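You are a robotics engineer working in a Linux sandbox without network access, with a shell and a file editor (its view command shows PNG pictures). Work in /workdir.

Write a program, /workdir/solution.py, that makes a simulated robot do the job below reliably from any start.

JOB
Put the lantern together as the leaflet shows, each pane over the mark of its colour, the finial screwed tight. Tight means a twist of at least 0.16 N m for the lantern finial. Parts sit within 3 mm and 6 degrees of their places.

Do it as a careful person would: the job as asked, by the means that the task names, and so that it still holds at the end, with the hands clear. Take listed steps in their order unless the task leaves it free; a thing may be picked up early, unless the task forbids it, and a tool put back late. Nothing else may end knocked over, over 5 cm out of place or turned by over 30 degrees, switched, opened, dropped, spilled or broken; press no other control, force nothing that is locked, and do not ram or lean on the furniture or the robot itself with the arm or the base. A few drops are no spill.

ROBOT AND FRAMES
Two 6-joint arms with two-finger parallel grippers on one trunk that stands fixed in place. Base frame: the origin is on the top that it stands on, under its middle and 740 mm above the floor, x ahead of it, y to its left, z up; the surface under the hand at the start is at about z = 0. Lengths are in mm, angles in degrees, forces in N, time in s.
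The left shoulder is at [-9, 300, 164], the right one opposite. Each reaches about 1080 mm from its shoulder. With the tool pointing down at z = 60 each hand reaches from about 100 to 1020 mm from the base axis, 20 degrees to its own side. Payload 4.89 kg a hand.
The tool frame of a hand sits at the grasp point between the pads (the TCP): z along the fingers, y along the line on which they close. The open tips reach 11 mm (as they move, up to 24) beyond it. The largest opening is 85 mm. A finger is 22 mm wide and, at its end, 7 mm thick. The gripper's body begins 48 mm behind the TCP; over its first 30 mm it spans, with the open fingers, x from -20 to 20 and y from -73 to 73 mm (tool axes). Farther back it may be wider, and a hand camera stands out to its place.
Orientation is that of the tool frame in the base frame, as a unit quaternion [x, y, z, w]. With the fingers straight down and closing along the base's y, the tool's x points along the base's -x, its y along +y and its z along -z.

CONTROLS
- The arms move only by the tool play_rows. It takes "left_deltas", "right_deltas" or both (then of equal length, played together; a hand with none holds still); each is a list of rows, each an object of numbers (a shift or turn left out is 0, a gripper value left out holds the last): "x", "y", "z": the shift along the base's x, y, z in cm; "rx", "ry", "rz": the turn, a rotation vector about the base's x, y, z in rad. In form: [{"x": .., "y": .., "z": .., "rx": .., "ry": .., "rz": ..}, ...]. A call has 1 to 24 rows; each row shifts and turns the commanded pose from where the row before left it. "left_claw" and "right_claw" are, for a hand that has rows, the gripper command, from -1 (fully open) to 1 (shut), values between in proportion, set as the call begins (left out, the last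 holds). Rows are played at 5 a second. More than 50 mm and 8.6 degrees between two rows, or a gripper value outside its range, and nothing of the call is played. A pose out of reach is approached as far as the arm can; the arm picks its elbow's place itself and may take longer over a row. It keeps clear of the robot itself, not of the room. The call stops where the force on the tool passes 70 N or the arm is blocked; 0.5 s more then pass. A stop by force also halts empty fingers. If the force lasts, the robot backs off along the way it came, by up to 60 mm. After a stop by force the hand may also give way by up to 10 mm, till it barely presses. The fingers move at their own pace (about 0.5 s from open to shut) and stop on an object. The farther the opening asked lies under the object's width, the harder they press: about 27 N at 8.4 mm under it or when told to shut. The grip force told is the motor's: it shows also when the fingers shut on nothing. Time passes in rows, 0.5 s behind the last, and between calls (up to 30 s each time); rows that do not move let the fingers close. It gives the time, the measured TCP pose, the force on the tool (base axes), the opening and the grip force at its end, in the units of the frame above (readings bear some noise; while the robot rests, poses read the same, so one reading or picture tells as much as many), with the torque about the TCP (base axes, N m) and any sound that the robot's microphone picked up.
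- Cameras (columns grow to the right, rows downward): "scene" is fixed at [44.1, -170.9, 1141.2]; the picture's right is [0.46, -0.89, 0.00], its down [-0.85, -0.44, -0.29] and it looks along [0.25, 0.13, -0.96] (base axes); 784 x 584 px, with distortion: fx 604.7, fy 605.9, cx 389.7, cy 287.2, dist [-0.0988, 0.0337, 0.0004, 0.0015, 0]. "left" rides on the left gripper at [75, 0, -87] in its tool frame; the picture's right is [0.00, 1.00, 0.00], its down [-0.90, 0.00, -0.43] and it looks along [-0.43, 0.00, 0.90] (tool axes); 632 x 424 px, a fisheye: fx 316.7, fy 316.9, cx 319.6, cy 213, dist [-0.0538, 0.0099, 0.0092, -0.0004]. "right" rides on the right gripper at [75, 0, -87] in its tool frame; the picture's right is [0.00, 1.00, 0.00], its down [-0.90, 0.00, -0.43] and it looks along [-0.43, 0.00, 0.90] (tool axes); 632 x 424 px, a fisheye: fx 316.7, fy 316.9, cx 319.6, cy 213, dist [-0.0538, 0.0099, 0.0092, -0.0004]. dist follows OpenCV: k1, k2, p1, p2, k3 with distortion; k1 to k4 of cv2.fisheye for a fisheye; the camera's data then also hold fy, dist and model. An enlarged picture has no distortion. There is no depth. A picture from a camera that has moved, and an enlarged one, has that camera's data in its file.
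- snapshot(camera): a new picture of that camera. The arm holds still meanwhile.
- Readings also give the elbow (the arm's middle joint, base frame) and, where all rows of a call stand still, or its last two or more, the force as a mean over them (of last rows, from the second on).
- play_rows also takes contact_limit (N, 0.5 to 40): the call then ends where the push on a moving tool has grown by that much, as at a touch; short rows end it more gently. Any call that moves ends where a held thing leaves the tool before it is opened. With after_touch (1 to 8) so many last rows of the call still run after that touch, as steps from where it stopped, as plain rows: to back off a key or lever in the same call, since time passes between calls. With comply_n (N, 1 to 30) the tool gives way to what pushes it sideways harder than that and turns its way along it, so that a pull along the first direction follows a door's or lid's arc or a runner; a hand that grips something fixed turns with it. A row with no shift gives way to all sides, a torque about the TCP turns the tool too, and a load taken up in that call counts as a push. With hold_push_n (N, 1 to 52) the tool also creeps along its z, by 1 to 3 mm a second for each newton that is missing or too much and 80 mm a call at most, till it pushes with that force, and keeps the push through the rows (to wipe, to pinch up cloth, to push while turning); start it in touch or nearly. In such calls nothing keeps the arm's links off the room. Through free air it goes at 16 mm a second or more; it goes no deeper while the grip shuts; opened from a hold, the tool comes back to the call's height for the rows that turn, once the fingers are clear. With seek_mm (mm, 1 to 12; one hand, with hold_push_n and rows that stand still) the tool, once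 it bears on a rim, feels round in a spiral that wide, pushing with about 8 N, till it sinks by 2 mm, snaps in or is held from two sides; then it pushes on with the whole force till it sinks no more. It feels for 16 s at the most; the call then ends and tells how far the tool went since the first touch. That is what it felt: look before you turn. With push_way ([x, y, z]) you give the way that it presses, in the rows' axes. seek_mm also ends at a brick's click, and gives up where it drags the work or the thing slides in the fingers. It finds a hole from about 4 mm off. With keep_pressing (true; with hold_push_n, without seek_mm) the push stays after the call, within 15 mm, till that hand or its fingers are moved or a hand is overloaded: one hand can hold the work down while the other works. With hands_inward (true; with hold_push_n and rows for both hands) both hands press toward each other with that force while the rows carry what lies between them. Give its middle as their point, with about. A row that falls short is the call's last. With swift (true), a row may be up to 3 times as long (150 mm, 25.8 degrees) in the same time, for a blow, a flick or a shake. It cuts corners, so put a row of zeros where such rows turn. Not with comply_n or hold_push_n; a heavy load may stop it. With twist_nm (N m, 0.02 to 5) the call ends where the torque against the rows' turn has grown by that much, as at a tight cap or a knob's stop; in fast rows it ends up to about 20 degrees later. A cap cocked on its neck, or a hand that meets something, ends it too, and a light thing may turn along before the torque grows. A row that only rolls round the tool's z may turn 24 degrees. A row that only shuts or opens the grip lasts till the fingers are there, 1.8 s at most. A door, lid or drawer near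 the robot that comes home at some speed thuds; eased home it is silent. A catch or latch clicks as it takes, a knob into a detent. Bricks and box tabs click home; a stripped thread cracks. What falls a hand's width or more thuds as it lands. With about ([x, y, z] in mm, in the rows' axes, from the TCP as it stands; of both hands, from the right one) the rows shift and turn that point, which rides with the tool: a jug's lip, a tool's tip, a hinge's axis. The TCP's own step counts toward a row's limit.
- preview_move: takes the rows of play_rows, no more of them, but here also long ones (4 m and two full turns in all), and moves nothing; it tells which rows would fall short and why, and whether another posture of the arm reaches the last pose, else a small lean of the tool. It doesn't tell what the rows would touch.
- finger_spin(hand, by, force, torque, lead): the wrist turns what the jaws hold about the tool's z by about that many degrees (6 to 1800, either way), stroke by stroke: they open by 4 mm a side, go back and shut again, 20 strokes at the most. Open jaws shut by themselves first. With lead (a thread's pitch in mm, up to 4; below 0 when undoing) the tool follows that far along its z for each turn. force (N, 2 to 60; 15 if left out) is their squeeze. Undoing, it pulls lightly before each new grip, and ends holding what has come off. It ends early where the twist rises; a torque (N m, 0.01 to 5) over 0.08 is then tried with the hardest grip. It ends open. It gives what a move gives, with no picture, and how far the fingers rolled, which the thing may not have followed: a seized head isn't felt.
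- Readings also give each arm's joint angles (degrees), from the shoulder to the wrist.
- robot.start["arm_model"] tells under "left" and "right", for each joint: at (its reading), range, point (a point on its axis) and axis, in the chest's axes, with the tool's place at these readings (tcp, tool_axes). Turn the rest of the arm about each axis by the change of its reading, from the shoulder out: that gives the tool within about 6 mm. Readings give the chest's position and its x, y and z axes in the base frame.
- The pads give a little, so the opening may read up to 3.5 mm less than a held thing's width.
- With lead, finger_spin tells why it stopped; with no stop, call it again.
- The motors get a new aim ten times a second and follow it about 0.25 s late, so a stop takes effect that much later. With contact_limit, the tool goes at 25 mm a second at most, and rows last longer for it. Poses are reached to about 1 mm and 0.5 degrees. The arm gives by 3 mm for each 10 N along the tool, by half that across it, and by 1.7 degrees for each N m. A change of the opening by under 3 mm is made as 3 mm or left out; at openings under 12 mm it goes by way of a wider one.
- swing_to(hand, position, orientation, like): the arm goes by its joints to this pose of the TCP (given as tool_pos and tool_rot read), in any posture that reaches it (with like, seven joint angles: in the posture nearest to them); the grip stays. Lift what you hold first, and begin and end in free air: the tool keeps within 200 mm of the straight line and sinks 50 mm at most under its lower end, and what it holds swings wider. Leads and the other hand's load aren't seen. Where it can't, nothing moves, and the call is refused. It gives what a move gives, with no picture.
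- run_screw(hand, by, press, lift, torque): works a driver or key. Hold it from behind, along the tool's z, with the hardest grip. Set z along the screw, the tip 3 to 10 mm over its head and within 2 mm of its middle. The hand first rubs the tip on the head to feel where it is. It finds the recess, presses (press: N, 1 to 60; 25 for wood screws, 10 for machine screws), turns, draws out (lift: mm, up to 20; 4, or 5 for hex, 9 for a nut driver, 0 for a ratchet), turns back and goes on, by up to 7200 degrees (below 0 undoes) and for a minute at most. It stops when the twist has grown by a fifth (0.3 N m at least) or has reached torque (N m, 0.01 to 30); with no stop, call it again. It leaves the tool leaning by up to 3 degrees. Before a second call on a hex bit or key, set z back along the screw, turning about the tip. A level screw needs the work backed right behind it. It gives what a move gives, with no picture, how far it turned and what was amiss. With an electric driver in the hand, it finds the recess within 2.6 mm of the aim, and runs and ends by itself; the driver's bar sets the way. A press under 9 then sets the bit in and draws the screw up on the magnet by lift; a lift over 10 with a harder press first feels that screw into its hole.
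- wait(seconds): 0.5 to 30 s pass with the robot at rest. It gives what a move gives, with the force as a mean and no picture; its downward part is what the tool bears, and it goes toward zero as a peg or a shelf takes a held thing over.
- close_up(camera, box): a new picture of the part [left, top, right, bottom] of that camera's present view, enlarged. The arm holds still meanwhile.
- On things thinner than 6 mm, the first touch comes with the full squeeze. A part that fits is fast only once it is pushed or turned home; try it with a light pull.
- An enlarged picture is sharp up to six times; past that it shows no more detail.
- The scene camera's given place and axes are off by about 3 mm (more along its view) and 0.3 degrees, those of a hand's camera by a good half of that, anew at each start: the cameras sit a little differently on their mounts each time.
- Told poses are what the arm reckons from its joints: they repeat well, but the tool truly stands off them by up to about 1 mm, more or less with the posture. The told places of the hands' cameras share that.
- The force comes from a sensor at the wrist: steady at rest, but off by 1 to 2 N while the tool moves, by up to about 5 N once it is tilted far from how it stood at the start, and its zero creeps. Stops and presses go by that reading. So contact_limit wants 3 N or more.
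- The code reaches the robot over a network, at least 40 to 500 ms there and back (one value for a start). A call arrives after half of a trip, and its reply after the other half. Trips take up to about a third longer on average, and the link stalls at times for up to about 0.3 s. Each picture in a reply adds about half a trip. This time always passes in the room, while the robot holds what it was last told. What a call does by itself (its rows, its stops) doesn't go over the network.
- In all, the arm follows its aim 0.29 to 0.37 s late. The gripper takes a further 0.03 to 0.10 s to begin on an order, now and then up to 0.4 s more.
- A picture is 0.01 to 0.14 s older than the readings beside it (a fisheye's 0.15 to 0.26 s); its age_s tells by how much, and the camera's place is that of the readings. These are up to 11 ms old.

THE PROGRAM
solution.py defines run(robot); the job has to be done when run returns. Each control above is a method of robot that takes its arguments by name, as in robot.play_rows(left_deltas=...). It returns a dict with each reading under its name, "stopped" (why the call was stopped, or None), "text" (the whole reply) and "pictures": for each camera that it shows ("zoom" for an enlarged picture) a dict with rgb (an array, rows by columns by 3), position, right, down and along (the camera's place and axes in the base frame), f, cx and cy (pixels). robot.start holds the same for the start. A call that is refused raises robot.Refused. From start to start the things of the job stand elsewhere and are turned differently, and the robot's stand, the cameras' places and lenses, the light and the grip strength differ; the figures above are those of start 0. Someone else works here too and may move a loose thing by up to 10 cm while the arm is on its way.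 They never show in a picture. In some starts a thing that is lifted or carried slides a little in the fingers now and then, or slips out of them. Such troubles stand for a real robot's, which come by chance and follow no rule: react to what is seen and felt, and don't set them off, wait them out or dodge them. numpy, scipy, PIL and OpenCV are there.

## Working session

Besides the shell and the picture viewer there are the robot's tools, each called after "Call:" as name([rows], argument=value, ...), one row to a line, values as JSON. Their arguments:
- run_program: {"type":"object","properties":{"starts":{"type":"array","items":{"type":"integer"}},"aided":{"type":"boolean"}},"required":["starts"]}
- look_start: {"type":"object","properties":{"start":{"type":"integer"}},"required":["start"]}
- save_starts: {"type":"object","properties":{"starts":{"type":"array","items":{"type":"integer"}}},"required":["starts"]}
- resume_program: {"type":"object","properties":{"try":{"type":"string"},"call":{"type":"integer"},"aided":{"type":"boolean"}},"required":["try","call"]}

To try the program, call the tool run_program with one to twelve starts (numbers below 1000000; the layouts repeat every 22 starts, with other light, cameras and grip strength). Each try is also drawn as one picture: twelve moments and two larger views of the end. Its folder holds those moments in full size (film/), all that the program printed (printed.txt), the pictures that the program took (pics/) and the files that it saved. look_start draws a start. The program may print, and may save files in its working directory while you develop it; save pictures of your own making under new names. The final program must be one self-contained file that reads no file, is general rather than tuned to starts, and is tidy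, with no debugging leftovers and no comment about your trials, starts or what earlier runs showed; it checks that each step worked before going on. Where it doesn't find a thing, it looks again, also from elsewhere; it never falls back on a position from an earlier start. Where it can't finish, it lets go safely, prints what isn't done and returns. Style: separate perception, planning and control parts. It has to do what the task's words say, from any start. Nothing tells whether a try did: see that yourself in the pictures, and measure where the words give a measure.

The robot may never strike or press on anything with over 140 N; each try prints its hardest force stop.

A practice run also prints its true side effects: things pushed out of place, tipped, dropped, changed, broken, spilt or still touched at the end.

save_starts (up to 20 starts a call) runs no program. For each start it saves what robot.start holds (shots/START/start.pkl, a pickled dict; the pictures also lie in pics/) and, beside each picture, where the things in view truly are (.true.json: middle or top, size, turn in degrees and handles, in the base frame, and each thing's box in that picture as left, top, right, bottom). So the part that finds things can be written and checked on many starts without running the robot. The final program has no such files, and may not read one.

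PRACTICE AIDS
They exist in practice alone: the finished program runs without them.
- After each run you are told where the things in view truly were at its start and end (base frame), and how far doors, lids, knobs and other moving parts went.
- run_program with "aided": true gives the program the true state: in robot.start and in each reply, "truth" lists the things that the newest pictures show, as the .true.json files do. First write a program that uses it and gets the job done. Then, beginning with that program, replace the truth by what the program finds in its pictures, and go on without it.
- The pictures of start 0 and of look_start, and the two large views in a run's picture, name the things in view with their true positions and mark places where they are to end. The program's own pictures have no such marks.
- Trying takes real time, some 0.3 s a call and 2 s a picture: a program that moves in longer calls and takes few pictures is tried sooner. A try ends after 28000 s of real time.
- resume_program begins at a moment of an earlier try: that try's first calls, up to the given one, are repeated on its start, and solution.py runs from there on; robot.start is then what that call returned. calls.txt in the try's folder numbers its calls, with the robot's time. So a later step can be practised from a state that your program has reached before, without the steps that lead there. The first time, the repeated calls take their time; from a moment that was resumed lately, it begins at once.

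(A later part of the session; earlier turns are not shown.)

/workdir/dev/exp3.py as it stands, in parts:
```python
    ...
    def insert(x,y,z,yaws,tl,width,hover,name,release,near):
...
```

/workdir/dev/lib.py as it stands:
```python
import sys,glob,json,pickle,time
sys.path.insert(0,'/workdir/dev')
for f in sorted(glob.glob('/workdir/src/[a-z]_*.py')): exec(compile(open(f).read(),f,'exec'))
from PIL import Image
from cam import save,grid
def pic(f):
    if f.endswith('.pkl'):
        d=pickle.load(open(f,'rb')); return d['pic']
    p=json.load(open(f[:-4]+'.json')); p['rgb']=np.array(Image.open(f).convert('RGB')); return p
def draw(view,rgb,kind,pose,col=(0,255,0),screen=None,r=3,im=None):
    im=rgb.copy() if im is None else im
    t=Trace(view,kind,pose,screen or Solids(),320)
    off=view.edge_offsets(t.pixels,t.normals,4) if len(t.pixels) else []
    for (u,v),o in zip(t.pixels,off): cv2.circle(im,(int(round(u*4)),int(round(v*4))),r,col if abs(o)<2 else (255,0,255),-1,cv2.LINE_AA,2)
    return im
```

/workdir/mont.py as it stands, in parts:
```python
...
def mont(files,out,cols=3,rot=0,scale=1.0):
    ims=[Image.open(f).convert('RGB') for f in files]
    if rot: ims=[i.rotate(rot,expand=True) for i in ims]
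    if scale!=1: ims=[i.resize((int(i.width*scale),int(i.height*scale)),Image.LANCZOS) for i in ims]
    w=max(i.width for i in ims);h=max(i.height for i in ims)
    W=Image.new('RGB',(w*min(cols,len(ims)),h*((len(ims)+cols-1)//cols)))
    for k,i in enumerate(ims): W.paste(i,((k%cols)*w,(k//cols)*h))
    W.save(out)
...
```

Call:
run_program(starts=[0,1,2,3], aided=true)

```text
start 0: the program ran to its end; ended at 1160 s after 367 calls; force stops 0; side effects: none; picture: runs/024_start0/film.png
truly, at the start (base frame, mm): lantern frame middle [326.0, -89.0, 58.0], turned 148.0 degrees; lantern pane middle [238.0, -290.0, 58.0], turned 12.0 degrees; lantern pane middle [359.0, 127.0, 58.0], turned 11.0 degrees; lantern roof middle [186.0, 239.0, 61.0], turned -156.0 degrees; lantern pane middle [369.0, 80.0, 58.0], turned 11.0 degrees; lantern pane middle [228.0, -243.0, 58.0], turned 12.0 degrees; lantern candle middle [245.0, -566.0, 36.0], turned 7.0 degrees; lantern pane middle [350.0, 174.0, 58.0], turned 11.0 degrees; lantern pane middle [248.0, -337.0, 58.0], turned 12.0 degrees; lantern pane middle [341.0, 221.0, 58.0], turned 11.0 degrees; candle cup middle [373.0, -283.0, 15.0], turned -28.0 degrees; lantern dome middle [472.0, -248.0, 17.0], turned -145.0 degrees; lantern pane middle [258.0, -384.0, 58.0], turned 12.0 degrees; lantern finial middle [391.0, -431.0, 13.0], turned -137.0 degrees; leaflet middle [626.0, -106.0, 133.0], turned -89.0 degrees; pane holder middle [243.0, -313.0, 14.0], turned -78.0 degrees
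truly, at the end (base frame, mm): lantern frame middle [326.0, -90.0, 58.0], turned 148.0 degrees; lantern pane middle [293.0, -142.0, 70.0], turned 147.0 degrees; lantern pane middle [387.0, -76.0, 70.0], turned 103.0 degrees; lantern roof middle [326.0, -89.0, 168.0], turned 148.0 degrees; lantern pane middle [359.0, -37.0, 70.0], turned -32.0 degrees; lantern pane middle [313.0, -29.0, 70.0], turned 12.0 degrees; lantern candle middle [326.0, -90.0, 65.0], turned 9.0 degrees; lantern pane middle [274.0, -57.0, 70.0], turned 58.0 degrees; lantern pane middle [265.0, -103.0, 70.0], turned -77.0 degrees; lantern pane middle [340.0, -149.0, 70.0], turned 13.0 degrees; candle cup middle [325.0, -89.0, 39.0], turned 30.0 degrees; lantern dome middle [327.0, -89.0, 199.0], turned -116.0 degrees; lantern pane middle [378.0, -123.0, 70.0], turned 58.0 degrees; lantern finial middle [326.0, -89.0, 235.0], turned 1.0 degrees; pane holder middle [243.0, -314.0, 14.0], turned -78.0 degrees
green pane: it does not go home
blue pane: it does not go home

start 1: the program ran to its end; ended at 1021 s after 444 calls; force stops 0; side effects: ln pane8 is still touched; picture: runs/024_start1/film.png
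truly, at the start (base frame, mm): lantern frame middle [188.0, -96.0, 58.0], turned 95.0 degrees; lantern pane middle [202.0, -342.0, 58.0], turned -8.0 degrees; lantern pane middle [189.0, 106.0, 58.0], turned 3.0 degrees; lantern roof middle [272.0, 370.0, 61.0], turned 97.0 degrees; lantern pane middle [191.0, 58.0, 58.0], turned 3.0 degrees; lantern pane middle [208.0, -295.0, 58.0], turned -8.0 degrees; lantern candle middle [309.0, -133.0, 36.0], turned -14.0 degrees; lantern pane middle [186.0, 154.0, 58.0], turned 3.0 degrees; lantern pane middle [196.0, -390.0, 58.0], turned -8.0 degrees; lantern pane middle [184.0, 202.0, 58.0], turned 3.0 degrees; candle cup middle [328.0, -290.0, 15.0], turned -146.0 degrees; lantern pane middle [189.0, -437.0, 58.0], turned -8.0 degrees; lantern finial middle [326.0, -610.0, 13.0], turned 41.0 degrees; leaflet middle [549.0, -13.0, 133.0], turned -102.0 degrees
truly, at the end (base frame, mm): lantern frame middle [188.0, -96.0, 58.0], turned 95.0 degrees; lantern pane middle [126.0, -101.0, 70.0], turned 94.0 degrees; lantern pane middle [141.0, -56.0, 70.0], turned 49.0 degrees; lantern roof middle [272.0, 370.0, 61.0], turned 97.0 degrees; lantern pane middle [249.0, -90.0, 70.0], turned -86.0 degrees; lantern pane middle [148.0, -143.0, 70.0], turned -40.0 degrees; lantern candle middle [188.0, -96.0, 65.0], turned -12.0 degrees; lantern pane middle [183.0, -34.0, 70.0], turned 5.0 degrees; lantern pane middle [462.0, 423.0, 314.0], turned -99.0 degrees; lantern pane middle [228.0, -48.0, 70.0], turned -40.0 degrees; candle cup middle [188.0, -96.0, 39.0], turned -129.0 degrees; lantern dome middle [38.0, -544.0, 17.0], turned 40.0 degrees; lantern pane middle [194.0, -157.0, 70.0], turned 4.0 degrees; lantern finial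 middle [326.0, -610.0, 13.0], turned 41.0 degrees
yellow pane: it does not go home
green pane: it does not go home
green pane: it does not go home
green pane: it does not go home
green pane: it does not go home
green pane: it does not go home
blue pane: it is not where it was
blue pane: it is not where it was
blue pane: it is not where it was
blue pane: it is not where it was
blue pane: it is not where it was
blue pane: it is not where it was
blue pane: it does not go home
blue pane: it does not go home
blue pane: it does not go home
blue pane: it does not go home
blue pane: it does not go home
blue pane: it does not go home
Stopped: the blue pane could not be fitted. Not done: blue pane, roof, dome, finial.

start 2: the program ran to its end; ended at 1030 s after 339 calls; force stops 0; side effects: none; picture: runs/024_start2/film.png
truly, at the start (base frame, mm): lantern frame middle [286.0, -203.0, 58.0], turned -144.0 degrees; lantern pane middle [270.0, -415.0, 58.0], turned -2.0 degrees; lantern pane middle [351.0, -3.0, 58.0], turned 14.0 degrees; lantern roof middle [186.0, 151.0, 61.0], turned 0.0 degrees; lantern pane middle [363.0, -50.0, 58.0], turned 14.0 degrees; lantern pane middle [272.0, -367.0, 58.0], turned -2.0 degrees; lantern candle middle [196.0, -604.0, 36.0], turned 70.0 degrees; lantern pane middle [339.0, 43.0, 58.0], turned 14.0 degrees; lantern pane middle [268.0, -463.0, 58.0], turned -2.0 degrees; lantern pane middle [327.0, 90.0, 58.0], turned 14.0 degrees; candle cup middle [364.0, -516.0, 15.0], turned 56.0 degrees; lantern dome middle [387.0, -745.0, 17.0], turned -25.0 degrees; lantern pane middle [266.0, -511.0, 58.0], turned -2.0 degrees; lantern finial middle [371.0, -599.0, 13.0], turned -151.0 degrees; leaflet middle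 [531.0, -102.0, 133.0], turned -86.0 degrees; pane holder middle [345.0, 20.0, 14.0], turned -76.0 degrees
truly, at the end (base frame, mm): lantern frame middle [286.0, -202.0, 58.0], turned -144.0 degrees; lantern pane middle [322.0, -252.0, 70.0], turned 36.0 degrees; lantern pane middle [295.0, -141.0, 70.0], turned -8.0 degrees; lantern roof middle [286.0, -202.0, 168.0], turned -9.0 degrees; lantern pane middle [249.0, -152.0, 70.0], turned 37.0 degrees; lantern pane middle [225.0, -193.0, 70.0], turned -99.0 degrees; lantern candle middle [286.0, -202.0, 65.0], turned 113.0 degrees; lantern pane middle [337.0, -166.0, 70.0], turned -54.0 degrees; lantern pane middle [276.0, -263.0, 70.0], turned -10.0 degrees; lantern pane middle [347.0, -212.0, 70.0], turned 81.0 degrees; lantern dome middle [286.0, -202.0, 199.0], turned 57.0 degrees; lantern pane middle [236.0, -239.0, 70.0], turned -54.0 degrees; lantern finial middle [286.0, -202.0, 235.0], turned 72.0 degrees; pane holder middle [269.0, -439.0, 14.0], turned -92.0 degrees; leaflet middle [531.0, -102.0, 133.0], turned -86.0 degrees
red pane: it does not go home
red pane: it does not go home
red pane: it is not where it was
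roof: it slipped out of the fingers
finial: it does not go home

start 3: the program ran to its end; ended at 1019 s after 334 calls; force stops 0; side effects: none; picture: runs/024_start3/film.png
truly, at the start (base frame, mm): lantern frame middle [404.0, 7.0, 58.0], turned 4.0 degrees; lantern pane middle [138.0, -178.0, 58.0], turned 23.0 degrees; lantern pane middle [246.0, 109.0, 58.0], turned 8.0 degrees; lantern roof middle [359.0, 456.0, 61.0], turned -108.0 degrees; lantern pane middle [253.0, 62.0, 58.0], turned 8.0 degrees; lantern pane middle [120.0, -133.0, 58.0], turned 23.0 degrees; lantern candle middle [369.0, -303.0, 36.0], turned 153.0 degrees; lantern pane middle [240.0, 157.0, 58.0], turned 8.0 degrees; lantern pane middle [157.0, -222.0, 58.0], turned 23.0 degrees; lantern pane middle [233.0, 204.0, 58.0], turned 8.0 degrees; candle cup middle [362.0, -426.0, 15.0], turned -70.0 degrees; lantern dome middle [323.0, -125.0, 17.0], turned -3.0 degrees; lantern pane middle [175.0, -266.0, 58.0], turned 23.0 degrees; lantern finial middle [497.0, -372.0, 13.0], turned -56.0 degrees; leaflet middle [648.0, -33.0, 133.0], turned -91.0 degrees; pane holder middle [243.0, 133.0, 14.0], turned -82.0 degrees
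truly, at the end (base frame, mm): lantern frame middle [405.0, 7.0, 58.0], turned 4.0 degrees; lantern pane middle [409.0, -55.0, 70.0], turned 4.0 degrees; lantern pane middle [446.0, 54.0, 70.0], turned -41.0 degrees; lantern roof middle [405.0, 7.0, 168.0], turned -177.0 degrees; lantern pane middle [400.0, 69.0, 70.0], turned 4.0 degrees; lantern pane middle [451.0, -34.0, 70.0], turned 49.0 degrees; lantern candle middle [405.0, 7.0, 65.0], turned -139.0 degrees; lantern pane middle [342.0, 2.0, 70.0], turned -86.0 degrees; lantern pane middle [365.0, -40.0, 70.0], turned 139.0 degrees; lantern pane middle [358.0, 47.0, 70.0], turned 49.0 degrees; candle cup middle [405.0, 7.0, 39.0], turned -40.0 degrees; lantern dome middle [404.0, 7.0, 199.0], turned 15.0 degrees; lantern pane middle [467.0, 12.0, 70.0], turned 94.0 degrees; lantern finial middle [405.0, 7.0, 235.0], turned 159.0 degrees
dome: it does not go home
```

```bash
cd /workdir; python3 dev/rev.py runs/02[4-7]_*
```

```text
===== runs/024_start0 [367] END t=1285
[58] survey done; bad searches 19
[177]   in_hand d[0.4, 0.8, 0.2, 0.5, -0.2, -0.9] yellow pane [339.1, -151.4, 184.3] yaw11.4 lean0.7 s0.49 p0.83 v0.76 m20 bad pic177 err[0.1, 0.6, -0.7] T(yaw12 tilt0)
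[212]   search frame [325.4, -90.8, 57.9] yaw147.5 lean0.0 s0.94 p0.55 v0.87 m300 GOOD pic212 err[-0.6, -0.8, -0.1] T(yaw148 tilt0)
[213]   in_hand d[1.7, -0.5, -10.3, -0.2, -0.6, -0.6] green pane [379.2, -120.0, 173.4] yaw57.8 lean0.9 s0.69 p1.00 v0.72 m73 GOOD pic213 err[0.2, 1.0, -11.6] T(yaw58 til
[216]   in_hand d[0.3, -0.2, -10.1, -0.1, 0.4, 0.2] green pane [377.8, -124.9, 149.5] yaw58.2 lean0.9 s0.66 p1.00 v0.76 m68 GOOD pic216 err[-0.2, 0.1, -11.5] T(yaw58 tilt
[217]   !_place Setback it does not go home
[219]   search frame [325.4, -90.6, 57.9] yaw147.5 lean0.0 s0.96 p0.54 v0.84 m303 GOOD pic219 err[-0.6, -0.6, -0.1] T(yaw148 tilt0)
[263]   !_place Setback it does not go home
[288]   search frame [325.9, -88.9, 58.0] yaw147.9 lean0.0 s1.00 p0.52 v0.68 m300 GOOD pic288 err[-0.1, 1.1, -0.0] T(yaw148 tilt0)
[323]   in_hand d[1.1, -0.7, -0.8, 0.2, -1.3, 0.0] finial [489.9, -439.2, 81.6] yaw-120.6 lean88.6 s0.86 p0.94 v0.81 m95 GOOD pic323 err[-0.1, 1.8, -1.4] T(yaw150 tilt90)
[58]cup:r [75]candle:r30 [91]red:r [109]red:l [127]yellow:l [164]yellow:r [183]green:r [201]green:l [226]blue:r [246]blue:l [272]roof:r [296]dome:r [313]finial:r90~ [328]finial:r50~ [344]finial:r
===== runs/024_start1 [444] END t=1139
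[76] survey done; bad searches 27
[125]   in_hand d[0.1, 0.0, -8.7, 0.0, 0.0, 0.5] red pane [249.0, -90.0, 175.2] yaw-84.6 lean0.1 s0.77 p1.00 v0.78 m100 GOOD pic125 err[-0.0, 0.0, -1.8] T(yaw-85 tilt0)
[174]   in_hand d[0.1, -0.7, -2.7, -0.7, -0.7, 0.0] yellow pane [226.9, -47.6, 69.4] yaw-39.1 lean1.1 s0.43 p0.89 v0.79 m7 bad pic174 err[-1.1, 0.4, -0.6] T(yaw-39 tilt0)
[175]   !_place Setback it does not go home
[178]   in_hand d[0.2, 0.2, -4.1, -0.1, 0.5, -0.7] yellow pane [228.7, -47.7, 179.9] yaw-41.0 lean0.9 s0.78 p0.93 v0.78 m100 GOOD pic178 err[0.7, 0.3, -2.1] T(yaw-40 tilt
[229]   in_hand d[-0.2, 0.1, -0.6, 0.2, 0.1, -0.1] green pane [191.3, 59.2, 182.0] yaw-177.4 lean0.4 s0.45 p1.00 v0.60 m7 bad pic229 err[1.3, 0.2, -1.0] T(yaw3 tilt2)
[234]   in_hand d[-0.3, -0.0, -0.8, 0.1, -0.2, -0.1] green pane [190.8, 57.3, 73.0] yaw-177.4 lean0.4 s0.43 p1.00 v0.60 m5 bad pic234 err[1.8, 0.3, -1.0] T(yaw3 tilt2)
[235]   !_place Setback it does not go home
[243]   in_hand d[-0.6, -0.1, -1.3, 0.0, 0.1, 0.1] green pane [190.5, 57.1, 72.4] yaw-178.1 lean0.8 s0.45 p1.00 v0.67 m8 bad pic243 err[1.5, 0.1, -1.6] T(yaw2 tilt2)
[244]   !_place Setback it does not go home
[253]   !_place Setback it does not go home
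[256]   in_hand d[-0.2, 0.0, -1.6, 0.1, -0.2, -0.1] green pane [191.4, 57.1, 181.9] yaw-177.3 lean0.5 s0.44 p1.00 v0.51 m6 bad pic256 err[1.4, 0.1, -2.1] T(yaw3 tilt2)
[261]   in_hand d[-0.5, 0.1, -1.7, 0.2, -0.1, -0.2] green pane [191.4, 56.6, 71.9] yaw-177.4 lean0.5 s0.47 p1.00 v0.53 m10 bad pic261 err[1.4, 0.6, -2.1] T(yaw3 tilt2)
[262]   !_place Setback it does not go home
[270]   in_hand d[-0.7, -0.2, -1.4, -0.1, 0.1, 0.3] green pane [190.7, 57.0, 71.8] yaw-178.0 lean0.7 s0.44 p1.00 v0.58 m6 bad pic270 err[1.7, -0.0, -2.2] T(yaw2 tilt2)
[271]   !_place Setback it does not go home
[274]   in_hand d[-0.7, 1.1, -9.0, 0.1, -0.2, -0.3] green pane [192.4, 56.5, 174.4] yaw-177.4 lean0.2 s0.75 p1.00 v0.63 m57 GOOD pic274 err[1.4, -1.5, -9.6] T(yaw3 tilt2)
[318]   !_fetch Setback it is not where it was
[320]   !_fetch Setback it is not where it was
[322]   !_fetch Setback it is not where it was
[324]   !_fetch Setback it is not where it was
[326]   !_fetch Setback it is not where it was
[328]   !_fetch Setback it is not where it was
[337]   search frame [187.7, -95.4, 57.9] yaw94.6 lean0.0 s0.94 p0.11 v0.53 m83 bad pic337 err[-0.3, 0.6, -0.1] T(yaw95 tilt0)
[339]   search frame [282.3, -833.6, 57.9] yaw158.1 lean0.0 s0.19 p0.13 v0.53 m-33 bad pic339 err[94.3, -737.6, -0.1] T(yaw95 tilt0)
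[340]   search frame [78.0, -122.3, 58.0] yaw116.9 lean0.0 s0.17 p0.19 v0.62 m-46 bad pic340 err[-110.0, -26.3, 0.0] T(yaw95 tilt0)
[342]   search frame [187.8, -95.1, 57.9] yaw94.6 lean0.0 s0.97 p0.44 v0.89 m272 GOOD pic342 err[-0.2, 0.9, -0.1] T(yaw95 tilt0)
[344]   in_hand d[3.2, -0.3, -1.0, -0.1, -1.2, 0.2] blue pane [233.8, -138.6, 182.5] yaw-129.6 lean1.2 s0.70 p0.92 v0.83 m87 GOOD pic344 err[2.8, 3.4, 5.5] T(yaw50 tilt1)
[347]   in_hand d[1.6, -0.6, -8.7, -0.2, -0.1, 0.7] blue pane [236.3, -134.8, 160.3] yaw-130.2 lean0.8 s0.63 p0.92 v0.78 m61 GOOD pic347 err[3.3, 4.2, -1.7] T(yaw49 tilt2
[348]   !_place Setback it does not go home
[350]   search frame [188.0, -95.2, 57.9] yaw94.6 lean0.0 s0.95 p0.10 v0.53 m82 bad pic350 err[0.0, 0.8, -0.1] T(yaw95 tilt0)
[352]   search frame [276.3, -822.3, 58.1] yaw173.0 lean0.0 s0.25 p0.28 v0.55 m-34 bad pic352 err[88.3, -726.3, 0.1] T(yaw95 tilt0)
[353]   search frame [92.1, -151.4, 58.0] yaw33.4 lean0.0 s0.20 p0.02 v0.61 m-20 bad pic353 err[-95.9, -55.4, 0.0] T(yaw95 tilt0)
[355]   search frame [187.5, -95.1, 57.9] yaw94.7 lean0.0 s0.96 p0.44 v0.93 m285 GOOD pic355 err[-0.5, 0.9, -0.1] T(yaw95 tilt0)
[357]   in_hand d[3.1, -0.5, -12.1, -0.1, -1.2, 0.0] blue pane [233.3, -136.9, 170.6] yaw-130.2 lean1.2 s0.55 p0.75 v0.86 m38 GOOD pic357 err[2.3, 4.1, -5.4] T(yaw50 tilt
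[360]   in_hand d[2.5, -0.4, -11.8, -0.2, -0.8, 0.3] blue pane [235.2, -135.4, 156.9] yaw-130.1 lean0.3 s0.63 p1.00 v0.83 m70 GOOD pic360 err[3.2, 3.6, -5.1] T(yaw50 tilt
[361]   !_place Setback it does not go home
[363]   search frame [188.0, -95.1, 57.9] yaw94.6 lean0.0 s0.94 p0.11 v0.53 m83 bad pic363 err[0.0, 0.9, -0.1] T(yaw95 tilt0)
[365]   search frame [281.1, -831.8, 58.0] yaw23.2 lean0.0 s0.25 p0.13 v0.52 m-23 bad pic365 err[93.1, -735.8, -0.0] T(yaw95 tilt0)
[366]   search frame [78.4, -122.3, 58.0] yaw117.3 lean0.0 s0.16 p0.20 v0.64 m-50 bad pic366 err[-109.6, -26.3, -0.0] T(yaw95 tilt0)
[368]   search frame [187.6, -95.2, 57.9] yaw94.7 lean0.0 s0.95 p0.44 v0.93 m278 GOOD pic368 err[-0.4, 0.8, -0.1] T(yaw95 tilt0)
[370]   in_hand d[3.1, -0.0, -4.1, 0.1, -1.3, -0.0] blue pane [233.6, -135.9, 179.4] yaw-130.2 lean0.9 s0.55 p0.75 v0.85 m38 GOOD pic370 err[2.6, 4.1, 2.4] T(yaw50 tilt1)
[373]   in_hand d[1.7, -0.5, -12.4, -0.2, -0.2, 0.4] blue pane [234.8, -136.1, 156.3] yaw-130.2 lean0.6 s0.60 p0.92 v0.84 m58 GOOD pic373 err[3.8, 3.9, -5.7] T(yaw49 tilt
[374]   !_place Setback it does not go home
[376]   search frame [188.0, -95.2, 57.9] yaw94.6 lean0.0 s0.93 p0.11 v0.53 m82 bad pic376 err[-0.0, 0.8, -0.1] T(yaw95 tilt0)
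[378]   search frame [287.9, -828.8, 57.9] yaw158.1 lean0.0 s0.22 p0.16 v0.53 m-30 bad pic378 err[99.9, -732.8, -0.1] T(yaw95 tilt0)
[379]   search frame [77.9, -123.2, 58.0] yaw117.1 lean0.0 s0.16 p0.20 v0.62 m-50 bad pic379 err[-110.1, -27.2, -0.0] T(yaw95 tilt0)
[381]   search frame [187.7, -95.1, 57.9] yaw94.7 lean0.0 s0.96 p0.44 v0.93 m283 GOOD pic381 err[-0.3, 0.9, -0.1] T(yaw95 tilt0)
[383]   in_hand d[2.1, 0.0, -1.1, 0.0, -0.6, 0.1] blue pane [233.5, -136.3, 182.4] yaw-130.4 lean0.7 s0.58 p0.83 v0.81 m46 GOOD pic383 err[3.5, 4.7, 9.4] T(yaw49 tilt1)
[386]   in_hand d[1.1, -0.7, 0.5, -0.5, -0.2, 0.4] blue pane [235.6, -134.8, 173.0] yaw-130.0 lean0.5 s0.59 p0.75 v0.81 m46 GOOD pic386 err[4.6, 5.2, 11.0] T(yaw49 tilt1)
[387]   !_place Setback it does not go home
[389]   search frame [187.7, -95.2, 57.9] yaw94.6 lean0.0 s0.94 p0.11 v0.54 m83 bad pic389 err[-0.3, 0.8, -0.1] T(yaw95 tilt0)
[391]   search frame [342.1, -820.0, 58.0] yaw171.4 lean0.0 s0.24 p0.15 v0.52 m-27 bad pic391 err[154.1, -724.0, 0.0] T(yaw95 tilt0)
[392]   search frame [92.8, -152.7, 58.0] yaw30.6 lean0.0 s0.17 p0.00 v0.57 m-20 bad pic392 err[-95.2, -56.7, -0.0] T(yaw95 tilt0)
[394]   search frame [187.6, -95.0, 57.9] yaw94.7 lean0.0 s0.96 p0.43 v0.93 m282 GOOD pic394 err[-0.4, 1.0, -0.1] T(yaw95 tilt0)
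[396]   in_hand d[3.6, -0.4, -11.9, -0.1, -1.4, 0.4] blue pane [233.6, -136.6, 171.4] yaw-129.6 lean1.2 s0.58 p0.88 v0.84 m49 GOOD pic396 err[2.6, 4.4, -1.6] T(yaw50 tilt
[399]   in_hand d[1.2, -0.8, -12.6, -0.3, 0.1, 0.2] blue pane [235.6, -134.8, 160.1] yaw-131.0 lean1.3 s0.60 p0.93 v0.86 m58 GOOD pic399 err[3.6, 5.2, -1.9] T(yaw49 tilt2
[400]   !_place Setback it does not go home
[402]   search frame [187.8, -95.3, 57.9] yaw94.6 lean0.0 s0.95 p0.11 v0.53 m84 bad pic402 err[-0.2, 0.7, -0.1] T(yaw95 tilt0)
[404]   search frame [279.1, -825.4, 57.9] yaw-0.8 lean0.0 s0.30 p0.43 v0.56 m-31 bad pic404 err[91.1, -729.4, -0.1] T(yaw95 tilt0)
[405]   search frame [77.9, -122.9, 58.0] yaw116.3 lean0.0 s0.18 p0.24 v0.61 m-48 bad pic405 err[-110.1, -26.9, 0.0] T(yaw95 tilt0)
[407]   search frame [187.6, -95.0, 57.9] yaw94.7 lean0.0 s0.96 p0.43 v0.93 m278 GOOD pic407 err[-0.4, 1.0, -0.1] T(yaw95 tilt0)
[409]   in_hand d[3.3, -0.4, -7.5, -0.3, -1.6, 0.1] blue pane [233.6, -136.2, 176.4] yaw-130.2 lean1.4 s0.53 p0.82 v0.81 m33 GOOD pic409 err[4.6, 5.8, 7.4] T(yaw50 tilt1)
[412]   in_hand d[0.6, 0.4, -9.8, 0.3, -0.5, 0.1] blue pane [236.8, -134.4, 167.2] yaw-130.2 lean0.9 s0.40 p0.80 v0.79 m-1 bad pic412 err[6.8, 6.6, 5.2] T(yaw50 tilt0)
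[413]   !_place Setback it does not go home
[417]   in_hand d[2.6, 0.4, -6.1, 0.1, -1.5, -0.6] blue pane [192.4, 56.4, 177.8] yaw2.1 lean1.6 s0.39 p0.92 v0.81 m-3 bad pic417 err[-8.6, 0.4, 8.8] T(yaw-177 tilt1)
[422]   in_hand d[2.7, 0.8, -0.8, 0.6, -1.6, -0.5] blue pane [192.3, 58.2, 87.9] yaw2.2 lean1.9 s0.45 p0.83 v0.83 m13 bad pic422 err[-7.7, -0.8, 13.9] T(yaw-177 tilt1)
[423]   !_place Setback it does not go home
[426]   in_hand d[0.4, 0.4, -9.6, 0.2, -0.3, -0.6] blue pane [190.8, 58.2, 174.1] yaw2.1 lean0.5 s0.42 p1.00 v0.79 m5 bad pic426 err[-9.2, -0.8, 5.1] T(yaw-177 tilt1)
[431]   in_hand d[-1.3, 0.9, -9.4, 0.4, 0.6, -0.9] blue pane [190.2, 57.3, 79.1] yaw1.8 lean0.6 s0.33 p1.00 v0.83 m-22 bad pic431 err[-9.8, -0.7, 5.1] T(yaw-177 tilt1)
[432]   !_place Setback it does not go home
[435]   in_hand d[-1.0, 1.1, -6.7, 0.8, 0.7, -0.5] blue pane [190.2, 58.8, 176.6] yaw2.1 lean1.1 s0.38 p1.00 v0.79 m-5 bad pic435 err[-9.8, -0.2, 8.6] T(yaw-177 tilt1)
[440]   in_hand d[-0.8, 1.5, -6.3, 0.9, 0.5, -1.0] blue pane [191.1, 57.7, 82.0] yaw1.7 lean1.1 s0.38 p1.00 v0.81 m-7 bad pic440 err[-9.9, -0.3, 8.0] T(yaw-177 tilt1)
[441]   !_place Setback it does not go home
[76]cup:l [95]candle:l [112]red:l [142]red:l [160]yellow:l [184]yellow:l [200]green:l [216]green:r40~~~~~~ [280]green:r [297]blue:r [314]blue:l15 [318]blue:l [320]blue:l15 [322]blue:l [324]blue:l15 [326]blue:l [328]blue:l15~~~
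===== runs/024_start2 [339] END t=1175
[49] survey done; bad searches 12
[94]   in_hand d[0.9, -0.5, -1.0, -0.3, 0.3, 0.2] red pane [249.7, -151.5, 182.4] yaw36.2 lean0.1 s0.35 p1.00 v0.77 m-14 bad pic94 err[-0.3, 0.5, -1.6] T(yaw36 tilt0)
[98]   in_hand d[2.2, -0.1, 0.9, -0.2, -1.7, -0.5] red pane [248.9, -151.0, 102.4] yaw35.5 lean1.8 s0.20 p0.95 v0.72 m-50 bad pic98 err[-1.1, 0.0, 0.4] T(yaw36 tilt1)
[99]   !_place Setback it does not go home
[106]   in_hand d[-0.4, -0.6, 0.4, -0.4, 0.2, 0.1] red pane [248.7, -152.2, 79.9] yaw37.3 lean0.8 s0.24 p1.00 v0.77 m-43 bad pic106 err[-1.3, -0.2, -0.1] T(yaw37 tilt0)
[107]   !_place Setback it does not go home
[119]   !_fetch Setback it is not where it was
[130]   in_hand d[-0.2, -0.2, -0.4, -0.1, 0.2, -0.3] red pane [321.3, -251.4, 183.4] yaw-144.2 lean0.4 s0.49 p1.00 v0.69 m20 bad pic130 err[-0.7, 0.6, -0.6] T(yaw36 tilt1
[148]   in_hand d[0.2, -0.4, -0.2, -0.4, -0.1, -0.2] yellow pane [346.9, -209.9, 183.7] yaw80.7 lean0.5 s0.37 p0.83 v0.73 m-8 bad pic148 err[-0.1, 1.1, -0.3] T(yaw81 tilt
[186]   in_hand d[-0.1, -0.1, -9.3, -0.1, 0.6, 0.2] green pane [337.2, -166.4, 174.5] yaw-53.5 lean0.7 s0.81 p1.00 v0.73 m105 GOOD pic186 err[0.2, 0.6, -1.5] T(yaw-54 til
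[202]   in_hand d[0.3, -0.4, -5.2, -0.1, 0.4, 0.0] green pane [235.2, -238.0, 178.5] yaw-54.1 lean0.4 s0.77 p1.00 v0.79 m102 GOOD pic202 err[0.2, 1.0, -1.5] T(yaw-54 tilt
[249]   STOP play_rows stopped in row 6 (right hand): the held thing left the tool; the commanded pose is now the measured one None
[249]   !slide Setback it slipped out of the fingers
[249]   !_fetch Setback it slipped out of the fingers
[267]   search frame [284.7, -200.7, 57.8] yaw36.0 lean0.0 s0.99 p0.56 v0.68 m317 GOOD pic267 err[-1.3, 1.3, -0.2] T(yaw-144 tilt0)
[319]   in_hand d[-0.2, -0.4, 0.3, 0.3, 1.5, -0.0] finial [284.4, -200.1, 306.1] yaw-158.8 lean1.4 s0.36 p0.81 v0.78 m-9 bad pic319 err[-1.6, 0.9, 1.1] T(yaw84 tilt1)
[323]   in_hand d[-0.8, -0.4, -0.9, 0.2, -1.3, 0.0] finial [285.9, -199.8, 244.3] yaw-158.2 lean1.6 s0.40 p0.76 v0.80 m0 bad pic323 err[-0.1, 1.2, -1.7] T(yaw89 tilt0)
[324]   !_place Setback it does not go home
[49]cup:r [66]candle:r15 [83]red:r [116]red:l [119]red:r15 [136]yellow:r [154]yellow:l [172]green:r [192]green:r [208]blue:r [224]blue:r15 [240]roof:r [253]roof:r [275]dome:r [293]finial:r50~ [308]finial:r
===== runs/024_start3 [334] END t=1223
[52] survey done; bad searches 12
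[64]   in_hand d[1.6, 0.6, -2.1, 0.2, -1.7, -0.1] cup [450.9, -179.9, 82.8] yaw-45.2 lean1.6 s0.89 p0.99 v0.87 m152 GOOD pic64 err[1.9, -0.9, -1.2] T(yaw-44 tilt1)
[79]   in_hand d[1.0, 0.9, -0.8, 0.1, -0.4, 0.0] cup [405.9, 6.3, 151.8] yaw-40.6 lean0.2 s0.92 p1.00 v0.88 m174 GOOD pic79 err[1.9, 0.3, -1.2] T(yaw-40 tilt1)
[135]   in_hand d[0.6, 0.3, -0.6, -0.1, 0.3, -0.3] red pane [411.1, -54.6, 182.7] yaw3.6 lean0.6 s0.78 p1.00 v0.66 m121 GOOD pic135 err[2.1, 0.4, -2.3] T(yaw4 tilt0)
[151]   in_hand d[0.1, 0.0, -1.2, 0.1, -0.3, -0.3] yellow pane [358.8, 47.2, 182.4] yaw-131.4 lean0.7 s0.79 p0.90 v0.69 m119 GOOD pic151 err[1.8, 1.2, -1.6] T(yaw49 tilt0
[186]   in_hand d[-0.9, 0.4, -4.5, -0.1, 0.7, -0.6] green pane [342.6, 2.0, 179.1] yaw-86.1 lean0.7 s0.60 p1.00 v0.70 m67 GOOD pic186 err[0.6, 1.0, -5.9] T(yaw-86 tilt0)
[260]   search frame [405.6, 7.4, 57.8] yaw-175.8 lean0.0 s1.00 p0.54 v0.68 m312 GOOD pic260 err[1.6, 0.4, -0.2] T(yaw4 tilt0)
[281]   in_hand d[-2.0, -0.1, -9.6, -0.0, 0.9, -0.0] dome [404.3, 8.3, 259.3] yaw-55.8 lean1.0 s0.29 p0.98 v0.98 m-33 bad pic281 err[1.3, -0.7, -1.7] T(yaw16 tilt0)
[284]   in_hand d[-1.2, 0.1, -10.4, 0.1, -0.8, -0.0] dome [405.4, 9.8, 242.6] yaw-55.8 lean0.8 s0.28 p0.95 v0.97 m-37 bad pic284 err[1.4, -1.2, -2.4] T(yaw16 tilt1)
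[285]   !_place Setback it does not go home
[288]   in_hand d[-1.1, 0.4, -10.6, -0.2, -1.0, -0.0] dome [406.5, 9.7, 257.6] yaw-55.7 lean1.3 s0.54 p0.97 v0.97 m43 GOOD pic288 err[2.5, -1.3, -2.4] T(yaw16 tilt0)
[294]   confirm d[-1.4, 1.9, 4.8] dome [404.8, 9.7, 203.3] yaw-55.9 lean0.6 s0.65 p0.98 v0.88 m69 GOOD pic294 err[0.8, 1.7, 4.3] T(yaw16 tilt0)
[306]   in_hand d[2.2, 0.1, -2.1, 0.1, 0.2, -0.0] finial [529.9, -361.8, 88.0] yaw-89.9 lean0.4 s0.84 p0.94 v0.99 m95 GOOD pic306 err[-0.1, -3.8, -1.0] T(yaw90 tilt0)
[52]cup:l15~ [69]cup:l [85]candle:r [103]red:l [122]red:l [141]yellow:l [157]yellow:r [174]green:l [192]green:l [210]blue:l [228]blue:l [246]roof:l [268]dome:l [296]finial:r40~ [311]finial:r
```

```bash
cd /workdir; ls runs/024_start0/ runs/024_start0/pics | head -20; ls runs/024_start0/pics | wc -l; sed -n '/^\[25[5-9]\]\|^\[26[0-9]\]/p' runs/024_start0/log.txt | cut -c1-170; echo; sed -n '/^\[9[0-9]\]\|^\[10[0-9]\]\|^\[11[0-5]\]/p' runs/024_start2/log.txt | cut -c1-170; echo;  sed -n '/^\[31[0-9]\]\|^\[32[0-9]\]\|^\[33[0-6]\]/p' runs/024_start1/log.txt | grep -v 'p0.0' | cut -c1-170
```

```text
runs/024_start0/:
calls.txt
film
film.png
log.txt
pics
printed.txt
solution.py

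runs/024_start0/pics:
000_left.json
000_left.png
000_right.json
000_right.png
000_scene.json
000_scene.png
006_left.json
006_left.png
007_right.json
007_right.png
224
[255]   grip 0 -> 4.0
[256] PUT final=True [265.0, -103.0, 24.0] lean0 cost0 q[55.0, 16.0, 107.0, 123.0, 90.0, -22.0]
[258]   search frame [325.6, -91.2, 58.0] yaw147.5 lean0.0 s0.91 p0.82 v0.81 m360 GOOD pic258 err[-0.4, -1.2, -0.0] T(yaw148 tilt0)
[259]   in_hand d[-0.6, -0.1, -0.1, 0.1, 0.7, 0.4] blue pane [265.3, -102.9, 183.2] yaw-76.6 lean0.9 s0.58 p1.00 v0.78 m50 GOOD pic259 err[-0.7, 0.1, -0.8] T(yaw-77 tilt0
[260]   slide off[-0.3, -0.0, 0.4] 0.53
[261]   feel left touched=True off[0.1, -0.3, 93.4] F[0.5, -0.2, 0.7]
[262]   in_hand d[1.1, -0.3, 1.5, 0.1, -0.3, 1.0] blue pane [265.1, -106.3, 161.6] yaw-77.2 lean1.5 s0.72 p1.00 v0.77 m88 GOOD pic262 err[-0.9, -1.3, 0.6] T(yaw-78 tilt1)
[263]   slide off[-0.7, 0.6, -0.4] 0.37
[263]   !_place Setback it does not go home
[263] PUT final=True [265.0, -105.0, 24.0] lean0 cost-1 q[55.0, 16.0, 107.0, 123.0, 90.0, -23.0]
[265]   search frame [325.5, -91.2, 58.0] yaw147.6 lean0.0 s0.96 p0.83 v0.78 m386 GOOD pic265 err[-0.5, -1.2, -0.0] T(yaw148 tilt0)
[266]   in_hand d[1.3, -0.0, 0.2, 0.1, -0.1, 0.6] blue pane [265.4, -106.5, 183.9] yaw-77.1 lean0.2 s0.83 p1.00 v0.72 m112 GOOD pic266 err[-0.6, -1.5, -1.1] T(yaw-78 tilt
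[267]   slide off[0.1, 0.5, -0.0] 0.40
[269]   feel left touched=False off[0.1, 0.2, 2.1] F[-0.1, 1.1, 4.7]

[90]   grip 0 -> 4.1
[91] PUT final=True [249.0, -151.0, 24.0] lean0 cost-1 q[31.0, -18.0, 140.0, 122.0, 90.0, -5.0]
[93]   search frame [284.7, -201.0, 58.1] yaw36.0 lean0.0 s0.96 p0.98 v0.87 m492 GOOD pic93 err[-1.3, 2.0, 0.1] T(yaw-144 tilt0)
[94]   in_hand d[0.9, -0.5, -1.0, -0.3, 0.3, 0.2] red pane [249.7, -151.5, 182.4] yaw36.2 lean0.1 s0.35 p1.00 v0.77 m-14 bad pic94 err[-0.3, 0.5, -1.6] T(yaw36 tilt0)
[95]   slide off[0.3, 0.9, -0.3] 0.16
[97]   feel right touched=True off[-0.0, -0.6, 34.9] F[0.7, -2.5, 0.2]
[98]   in_hand d[2.2, -0.1, 0.9, -0.2, -1.7, -0.5] red pane [248.9, -151.0, 102.4] yaw35.5 lean1.8 s0.20 p0.95 v0.72 m-50 bad pic98 err[-1.1, 0.0, 0.4] T(yaw36 tilt1)
[99]   slide off[-0.1, 1.8, 0.7] 0.23
[99]   !_place Setback it does not go home
[99] PUT final=True [248.0, -151.0, 24.0] lean0 cost-1 q[31.0, -18.0, 140.0, 122.0, 90.0, -5.0]
[101]   search frame [284.8, -201.0, 58.0] yaw36.0 lean0.0 s0.96 p0.98 v0.85 m480 GOOD pic101 err[-1.2, 1.0, 0.0] T(yaw-144 tilt0)
[102]   in_hand d[0.7, 0.7, -0.4, 0.3, -0.0, -1.3] red pane [248.0, -150.1, 182.7] yaw34.7 lean0.3 s0.61 p1.00 v0.73 m55 GOOD pic102 err[-1.0, 0.9, -1.3] T(yaw36 tilt0)
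[103]   slide off[0.6, 0.1, 0.4] 0.46
[105]   feel right touched=True off[0.5, -0.3, 12.5] F[1.1, -0.1, -0.8]
[106]   in_hand d[-0.4, -0.6, 0.4, -0.4, 0.2, 0.1] red pane [248.7, -152.2, 79.9] yaw37.3 lean0.8 s0.24 p1.00 v0.77 m-43 bad pic106 err[-1.3, -0.2, -0.1] T(yaw37 tilt0)
[107]   slide off[-1.0, 0.4, -0.5] 0.37
[107]   !_place Setback it does not go home
[107] PUT final=True [248.0, -151.0, 24.0] lean0 cost-1 q[31.0, -18.0, 140.0, 122.0, 90.0, -5.0]
[109]   search frame [284.8, -201.1, 58.1] yaw36.0 lean0.0 s0.96 p0.98 v0.85 m487 GOOD pic109 err[-1.2, 0.9, 0.1] T(yaw-144 tilt0)
[110]   in_hand d[0.9, 0.3, -0.5, -0.0, -0.1, -1.3] red pane [248.8, -149.7, 182.9] yaw34.7 lean0.1 s0.66 p1.00 v0.74 m69 GOOD pic110 err[-0.2, 1.3, -1.1] T(yaw36 tilt0)
[111]   slide off[-0.4, -0.6, 0.1] 0.16
[113]   feel right touched=False off[0.1, -0.8, 2.0] F[0.1, -0.1, 3.7]
[114]   grip 13.0 -> 12.7
[115]   slide off[-0.6, 0.4, 0.2] 0.24

[311]   feel right touched=False off[0.2, 0.5, 2.2] F[-0.2, 0.5, 3.0]
[312]   grip 13.0 -> 12.7
[313]   slide off[-0.0, -0.3, 0.5] 0.12
[314]   confirm d[0.1, -0.1, -0.4] blue pane [140.9, -56.8, 69.1] yaw49.6 lean0.1 s1.00 p1.00 v0.36 m60 GOOD pic314 err[-0.1, -0.8, -0.9] T(yaw49 tilt0)
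[314] PICK blue pane left at [193.0, -391.0, 57.0] tilt15 cost16 q[67.0, 55.0, 44.0, 91.0, 77.0, -121.0] t=794
[318]   search rack [198.1, -365.8, 13.2] yaw172.3 lean0.0 s0.97 p1.00 v0.95 m780 GOOD pic318 err[-0.9, 0.2, -0.8] T(yaw-98 tilt0)
[318]     slot blue pane [202.1, -390.2, 56.7] yaw172.6 lean0.4 s0.65 p0.83 v0.88 m61 GOOD pic318 err[6.1, -0.2, -1.3] T(yaw-8 tilt0)
[318]   !_fetch Setback it is not where it was
[318] PICK blue pane left at [202.0, -391.0, 57.0] tilt0 cost8 q[71.0, 51.0, 52.0, 102.0, 90.0, -117.0] t=803
[320]   search rack [198.0, -365.9, 13.2] yaw172.2 lean0.0 s0.97 p1.00 v1.00 m754 GOOD pic320 err[-1.0, 0.1, -0.8] T(yaw-98 tilt0)
[320]     slot blue pane [195.0, -389.6, 56.6] yaw172.2 lean0.1 s0.77 p1.00 v0.88 m93 GOOD pic320 err[-1.0, 0.4, -1.4] T(yaw-8 tilt0)
[320]   !_fetch Setback it is not where it was
[320] PICK blue pane left at [195.0, -390.0, 57.0] tilt15 cost13 q[67.0, 54.0, 44.0, 91.0, 77.0, -122.0] t=806
[322]   search rack [198.2, -365.7, 13.3] yaw172.2 lean0.0 s0.97 p1.00 v0.97 m780 GOOD pic322 err[-0.8, 0.3, -0.7] T(yaw-98 tilt0)
[322]     slot blue pane [202.8, -390.2, 56.8] yaw172.7 lean0.2 s0.63 p0.77 v0.88 m53 GOOD pic322 err[6.8, -0.2, -1.2] T(yaw-8 tilt0)
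[322]   !_fetch Setback it is not where it was
[322] PICK blue pane left at [203.0, -391.0, 57.0] tilt0 cost8 q[71.0, 51.0, 52.0, 102.0, 90.0, -117.0] t=809
[324]   search rack [198.1, -365.8, 13.3] yaw172.2 lean0.0 s0.97 p1.00 v1.00 m757 GOOD pic324 err[-0.9, 0.2, -0.7] T(yaw-98 tilt0)
[324]     slot blue pane [195.1, -389.5, 56.8] yaw172.5 lean0.0 s0.77 p1.00 v0.88 m93 GOOD pic324 err[-0.9, 0.5, -1.2] T(yaw-8 tilt0)
[324]   !_fetch Setback it is not where it was
[324] PICK blue pane left at [195.0, -390.0, 57.0] tilt15 cost13 q[67.0, 54.0, 44.0, 91.0, 77.0, -122.0] t=812
[326]   search rack [198.3, -365.7, 13.2] yaw172.2 lean0.0 s0.96 p1.00 v0.97 m773 GOOD pic326 err[-0.7, 0.3, -0.8] T(yaw-98 tilt0)
[326]     slot blue pane [203.3, -390.4, 56.7] yaw172.4 lean0.1 s0.59 p0.83 v0.88 m46 GOOD pic326 err[7.3, -0.4, -1.3] T(yaw-8 tilt0)
[326]   !_fetch Setback it is not where it was
[326] PICK blue pane left at [203.0, -391.0, 57.0] tilt0 cost7 q[71.0, 51.0, 52.0, 102.0, 90.0, -117.0] t=815
[328]   search rack [198.4, -365.8, 13.2] yaw172.2 lean0.0 s0.97 p1.00 v0.96 m717 GOOD pic328 err[-0.6, 0.2, -0.8] T(yaw-98 tilt0)
[328]     slot blue pane [195.4, -389.4, 56.7] yaw172.5 lean0.0 s0.77 p1.00 v0.88 m93 GOOD pic328 err[-0.6, 0.6, -1.3] T(yaw-8 tilt0)
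[328]   !_fetch Setback it is not where it was
[328] PICK blue pane left at [195.0, -390.0, 57.0] tilt15 cost13 q[67.0, 54.0, 44.0, 91.0, 77.0, -122.0] t=818
[330]   search rack [197.9, -366.0, 13.3] yaw172.2 lean0.0 s0.96 p1.00 v1.00 m792 GOOD pic330 err[-1.1, 0.0, -0.7] T(yaw-98 tilt0)
[330]     slot blue pane [201.9, -390.4, 56.8] yaw172.6 lean0.3 s0.64 p0.77 v0.88 m56 GOOD pic330 err[5.9, -0.4, -1.2] T(yaw-8 tilt0)
[331]   slide off[-0.5, -0.6, -0.4] 0.35
[333]   feel left touched=False off[-0.0, -0.1, -1.2] F[-1.6, -1.1, 1.6]
[334]   grip 0 -> 4.1
[335]   slide off[-0.2, -0.3, 0.5] 0.28
[335] PUT final=True [236.0, -137.0, 24.0] lean0 cost12 q[53.0, 16.0, 110.0, 129.0, 75.0, -77.0]
```

```bash
cd /workdir; ls runs/024_start0/pics | sed -n '30,40p'; head -c 900 runs/024_start0/calls.txt; echo; tail -5 runs/024_start0/calls.txt | cut -c1-300; cat runs/024_start0/pics/*_zoom.json | head -c 900; cat mont.py
```

```text
019_zoom.png
020_zoom.json
020_zoom.png
021_zoom.json
021_zoom.png
025_left.json
025_left.png
026_right.json
026_right.png
027_zoom.json
027_zoom.png
1 1.4 s play_rows
2 4.8 s play_rows
3 9.0 s play_rows
4 12.2 s play_rows
5 12.4 s snapshot
6 12.9 s snapshot
7 16.6 s close_up
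8 17.3 s close_up
9 17.8 s close_up
10 18.4 s close_up
11 19.1 s close_up
12 20.0 s close_up
13 20.8 s close_up
14 21.6 s close_up
15 22.1 s close_up
16 22.9 s close_up
17 23.7 s close_up
18 24.5 s close_up
19 28.2 s play_rows
20 31.4 s play_rows
21 31.6 s snapshot
22 32.0 s snapshot
23 32.6 s close_up
24 33.2 s close_up
25 34.0 s close_up
26 34.9 s close_up
27 35.7 s close_up
28 36.6 s close_up
29 37.2 s close_up
30 37.7 s close_up
31 38.2 s close_up
32 38.7 s close_up
33 39.2 s close_up
34 40.0 s close_up
35 40.8 s close_up
36 41.5 s close_up
37 42.4 s close_up
38 43.3 s close_up
39 47.9 s play_rows
40 51.3 s play_rows
41 51.6 s close_up
42 57.3 s play_rows
43 61.7 s play_rows
44 66.0 s play_rows
45 66.2 s close_up
46 72.2 s play_rows
47 76.9 s play_rows
48 77.
363 1146.7 s play_rows
364 1147.0 s close_up
365 1151.5 s play_rows
366 1155.2 s play_rows
367 1160.0 s play_rows
{"position": [234.9, 121.2, 545.1], "right": [0.01, 0.9958, -0.0906], "down": [0.8279, 0.0426, 0.5593], "along": [0.5609, -0.0806, -0.824], "f": 1173.0, "cx": 735.6, "cy": 904.8, "age_s": 0.187}{"position": [234.9, 121.2, 545.1], "right": [0.01, 0.9958, -0.0906], "down": [0.8279, 0.0426, 0.5593], "along": [0.5609, -0.0806, -0.824], "f": 961.0, "cx": -106.9, "cy": 915.6, "age_s": 0.174}{"position": [373.4, -443.2, 545.8], "right": [0.0062, 0.9974, -0.0711], "down": [0.8236, 0.0352, 0.5661], "along": [0.5672, -0.0621, -0.8213], "f": 652.5, "cx": -370.1, "cy": 851.8, "age_s": 0.173}{"position": [234.9, 121.2, 545.1], "right": [0.01, 0.9958, -0.0906], "down": [0.8279, 0.0426, 0.5593], "along": [0.5609, -0.0806, -0.824], "f": 788.1, "cx": 994.8, "cy": 915.1, "age_s": 0.194}{"position": [234.9, 121.2, 545.1], "right": [0.01, 0.9958, -0.0906], "down": [0.8279, 0.0426, 0.5593], "along": [0.5609,import sys
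from PIL import Image
def mont(files,out,cols=3,rot=0,scale=1.0):
    ims=[Image.open(f).convert('RGB') for f in files]
    if rot: ims=[i.rotate(rot,expand=True) for i in ims]
    if scale!=1: ims=[i.resize((int(i.width*scale),int(i.height*scale)),Image.LANCZOS) for i in ims]
    w=max(i.width for i in ims);h=max(i.height for i in ims)
    W=Image.new('RGB',(w*min(cols,len(ims)),h*((len(ims)+cols-1)//cols)))
    for k,i in enumerate(ims): W.paste(i,((k%cols)*w,(k//cols)*h))
    W.save(out)
if __name__=='__main__':
    mont(sys.argv[5:],sys.argv[1],int(sys.argv[2]),int(sys.argv[3]),float(sys.argv[4]))
```

```bash
cd /workdir; cat >> dev/lib.py <<'E'
def picfile(run,n):
    calls=[int(l.split()[0]) for l in open(f'{run}/calls.txt') if l.split()[-1] in('snapshot','close_up')]
    files=[f for f in sorted(glob.glob(f'{run}/pics/*.png'),key=lambda f:int(f.split('/')[-1].split('_')[0])) if '/000_' not in f]
    return files[calls.index(n)]
E
cat > dev/show.py <<'E'
"""python3 dev/show.py cols scale run:n,n,n run:n ..."""
import sys; sys.path.insert(0,'/workdir/dev'); sys.path.insert(0,'/workdir')
from lib import *
from mont import mont
fs=[]
for a in sys.argv[3:]:
    r,ns=a.split(':'); r=glob.glob(f'/workdir/runs/{r}')[0]
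    fs+=[picfile(r,int(n)) for n in ns.split(',')]
mont(fs,'/workdir/pics/m.png',int(sys.argv[1]),0,float(sys.argv[2]))
E
python3 dev/show.py 3 0.7 024_start0:213,259 024_start2:94,186 024_start1:344,330
```

```text
(no output)
```

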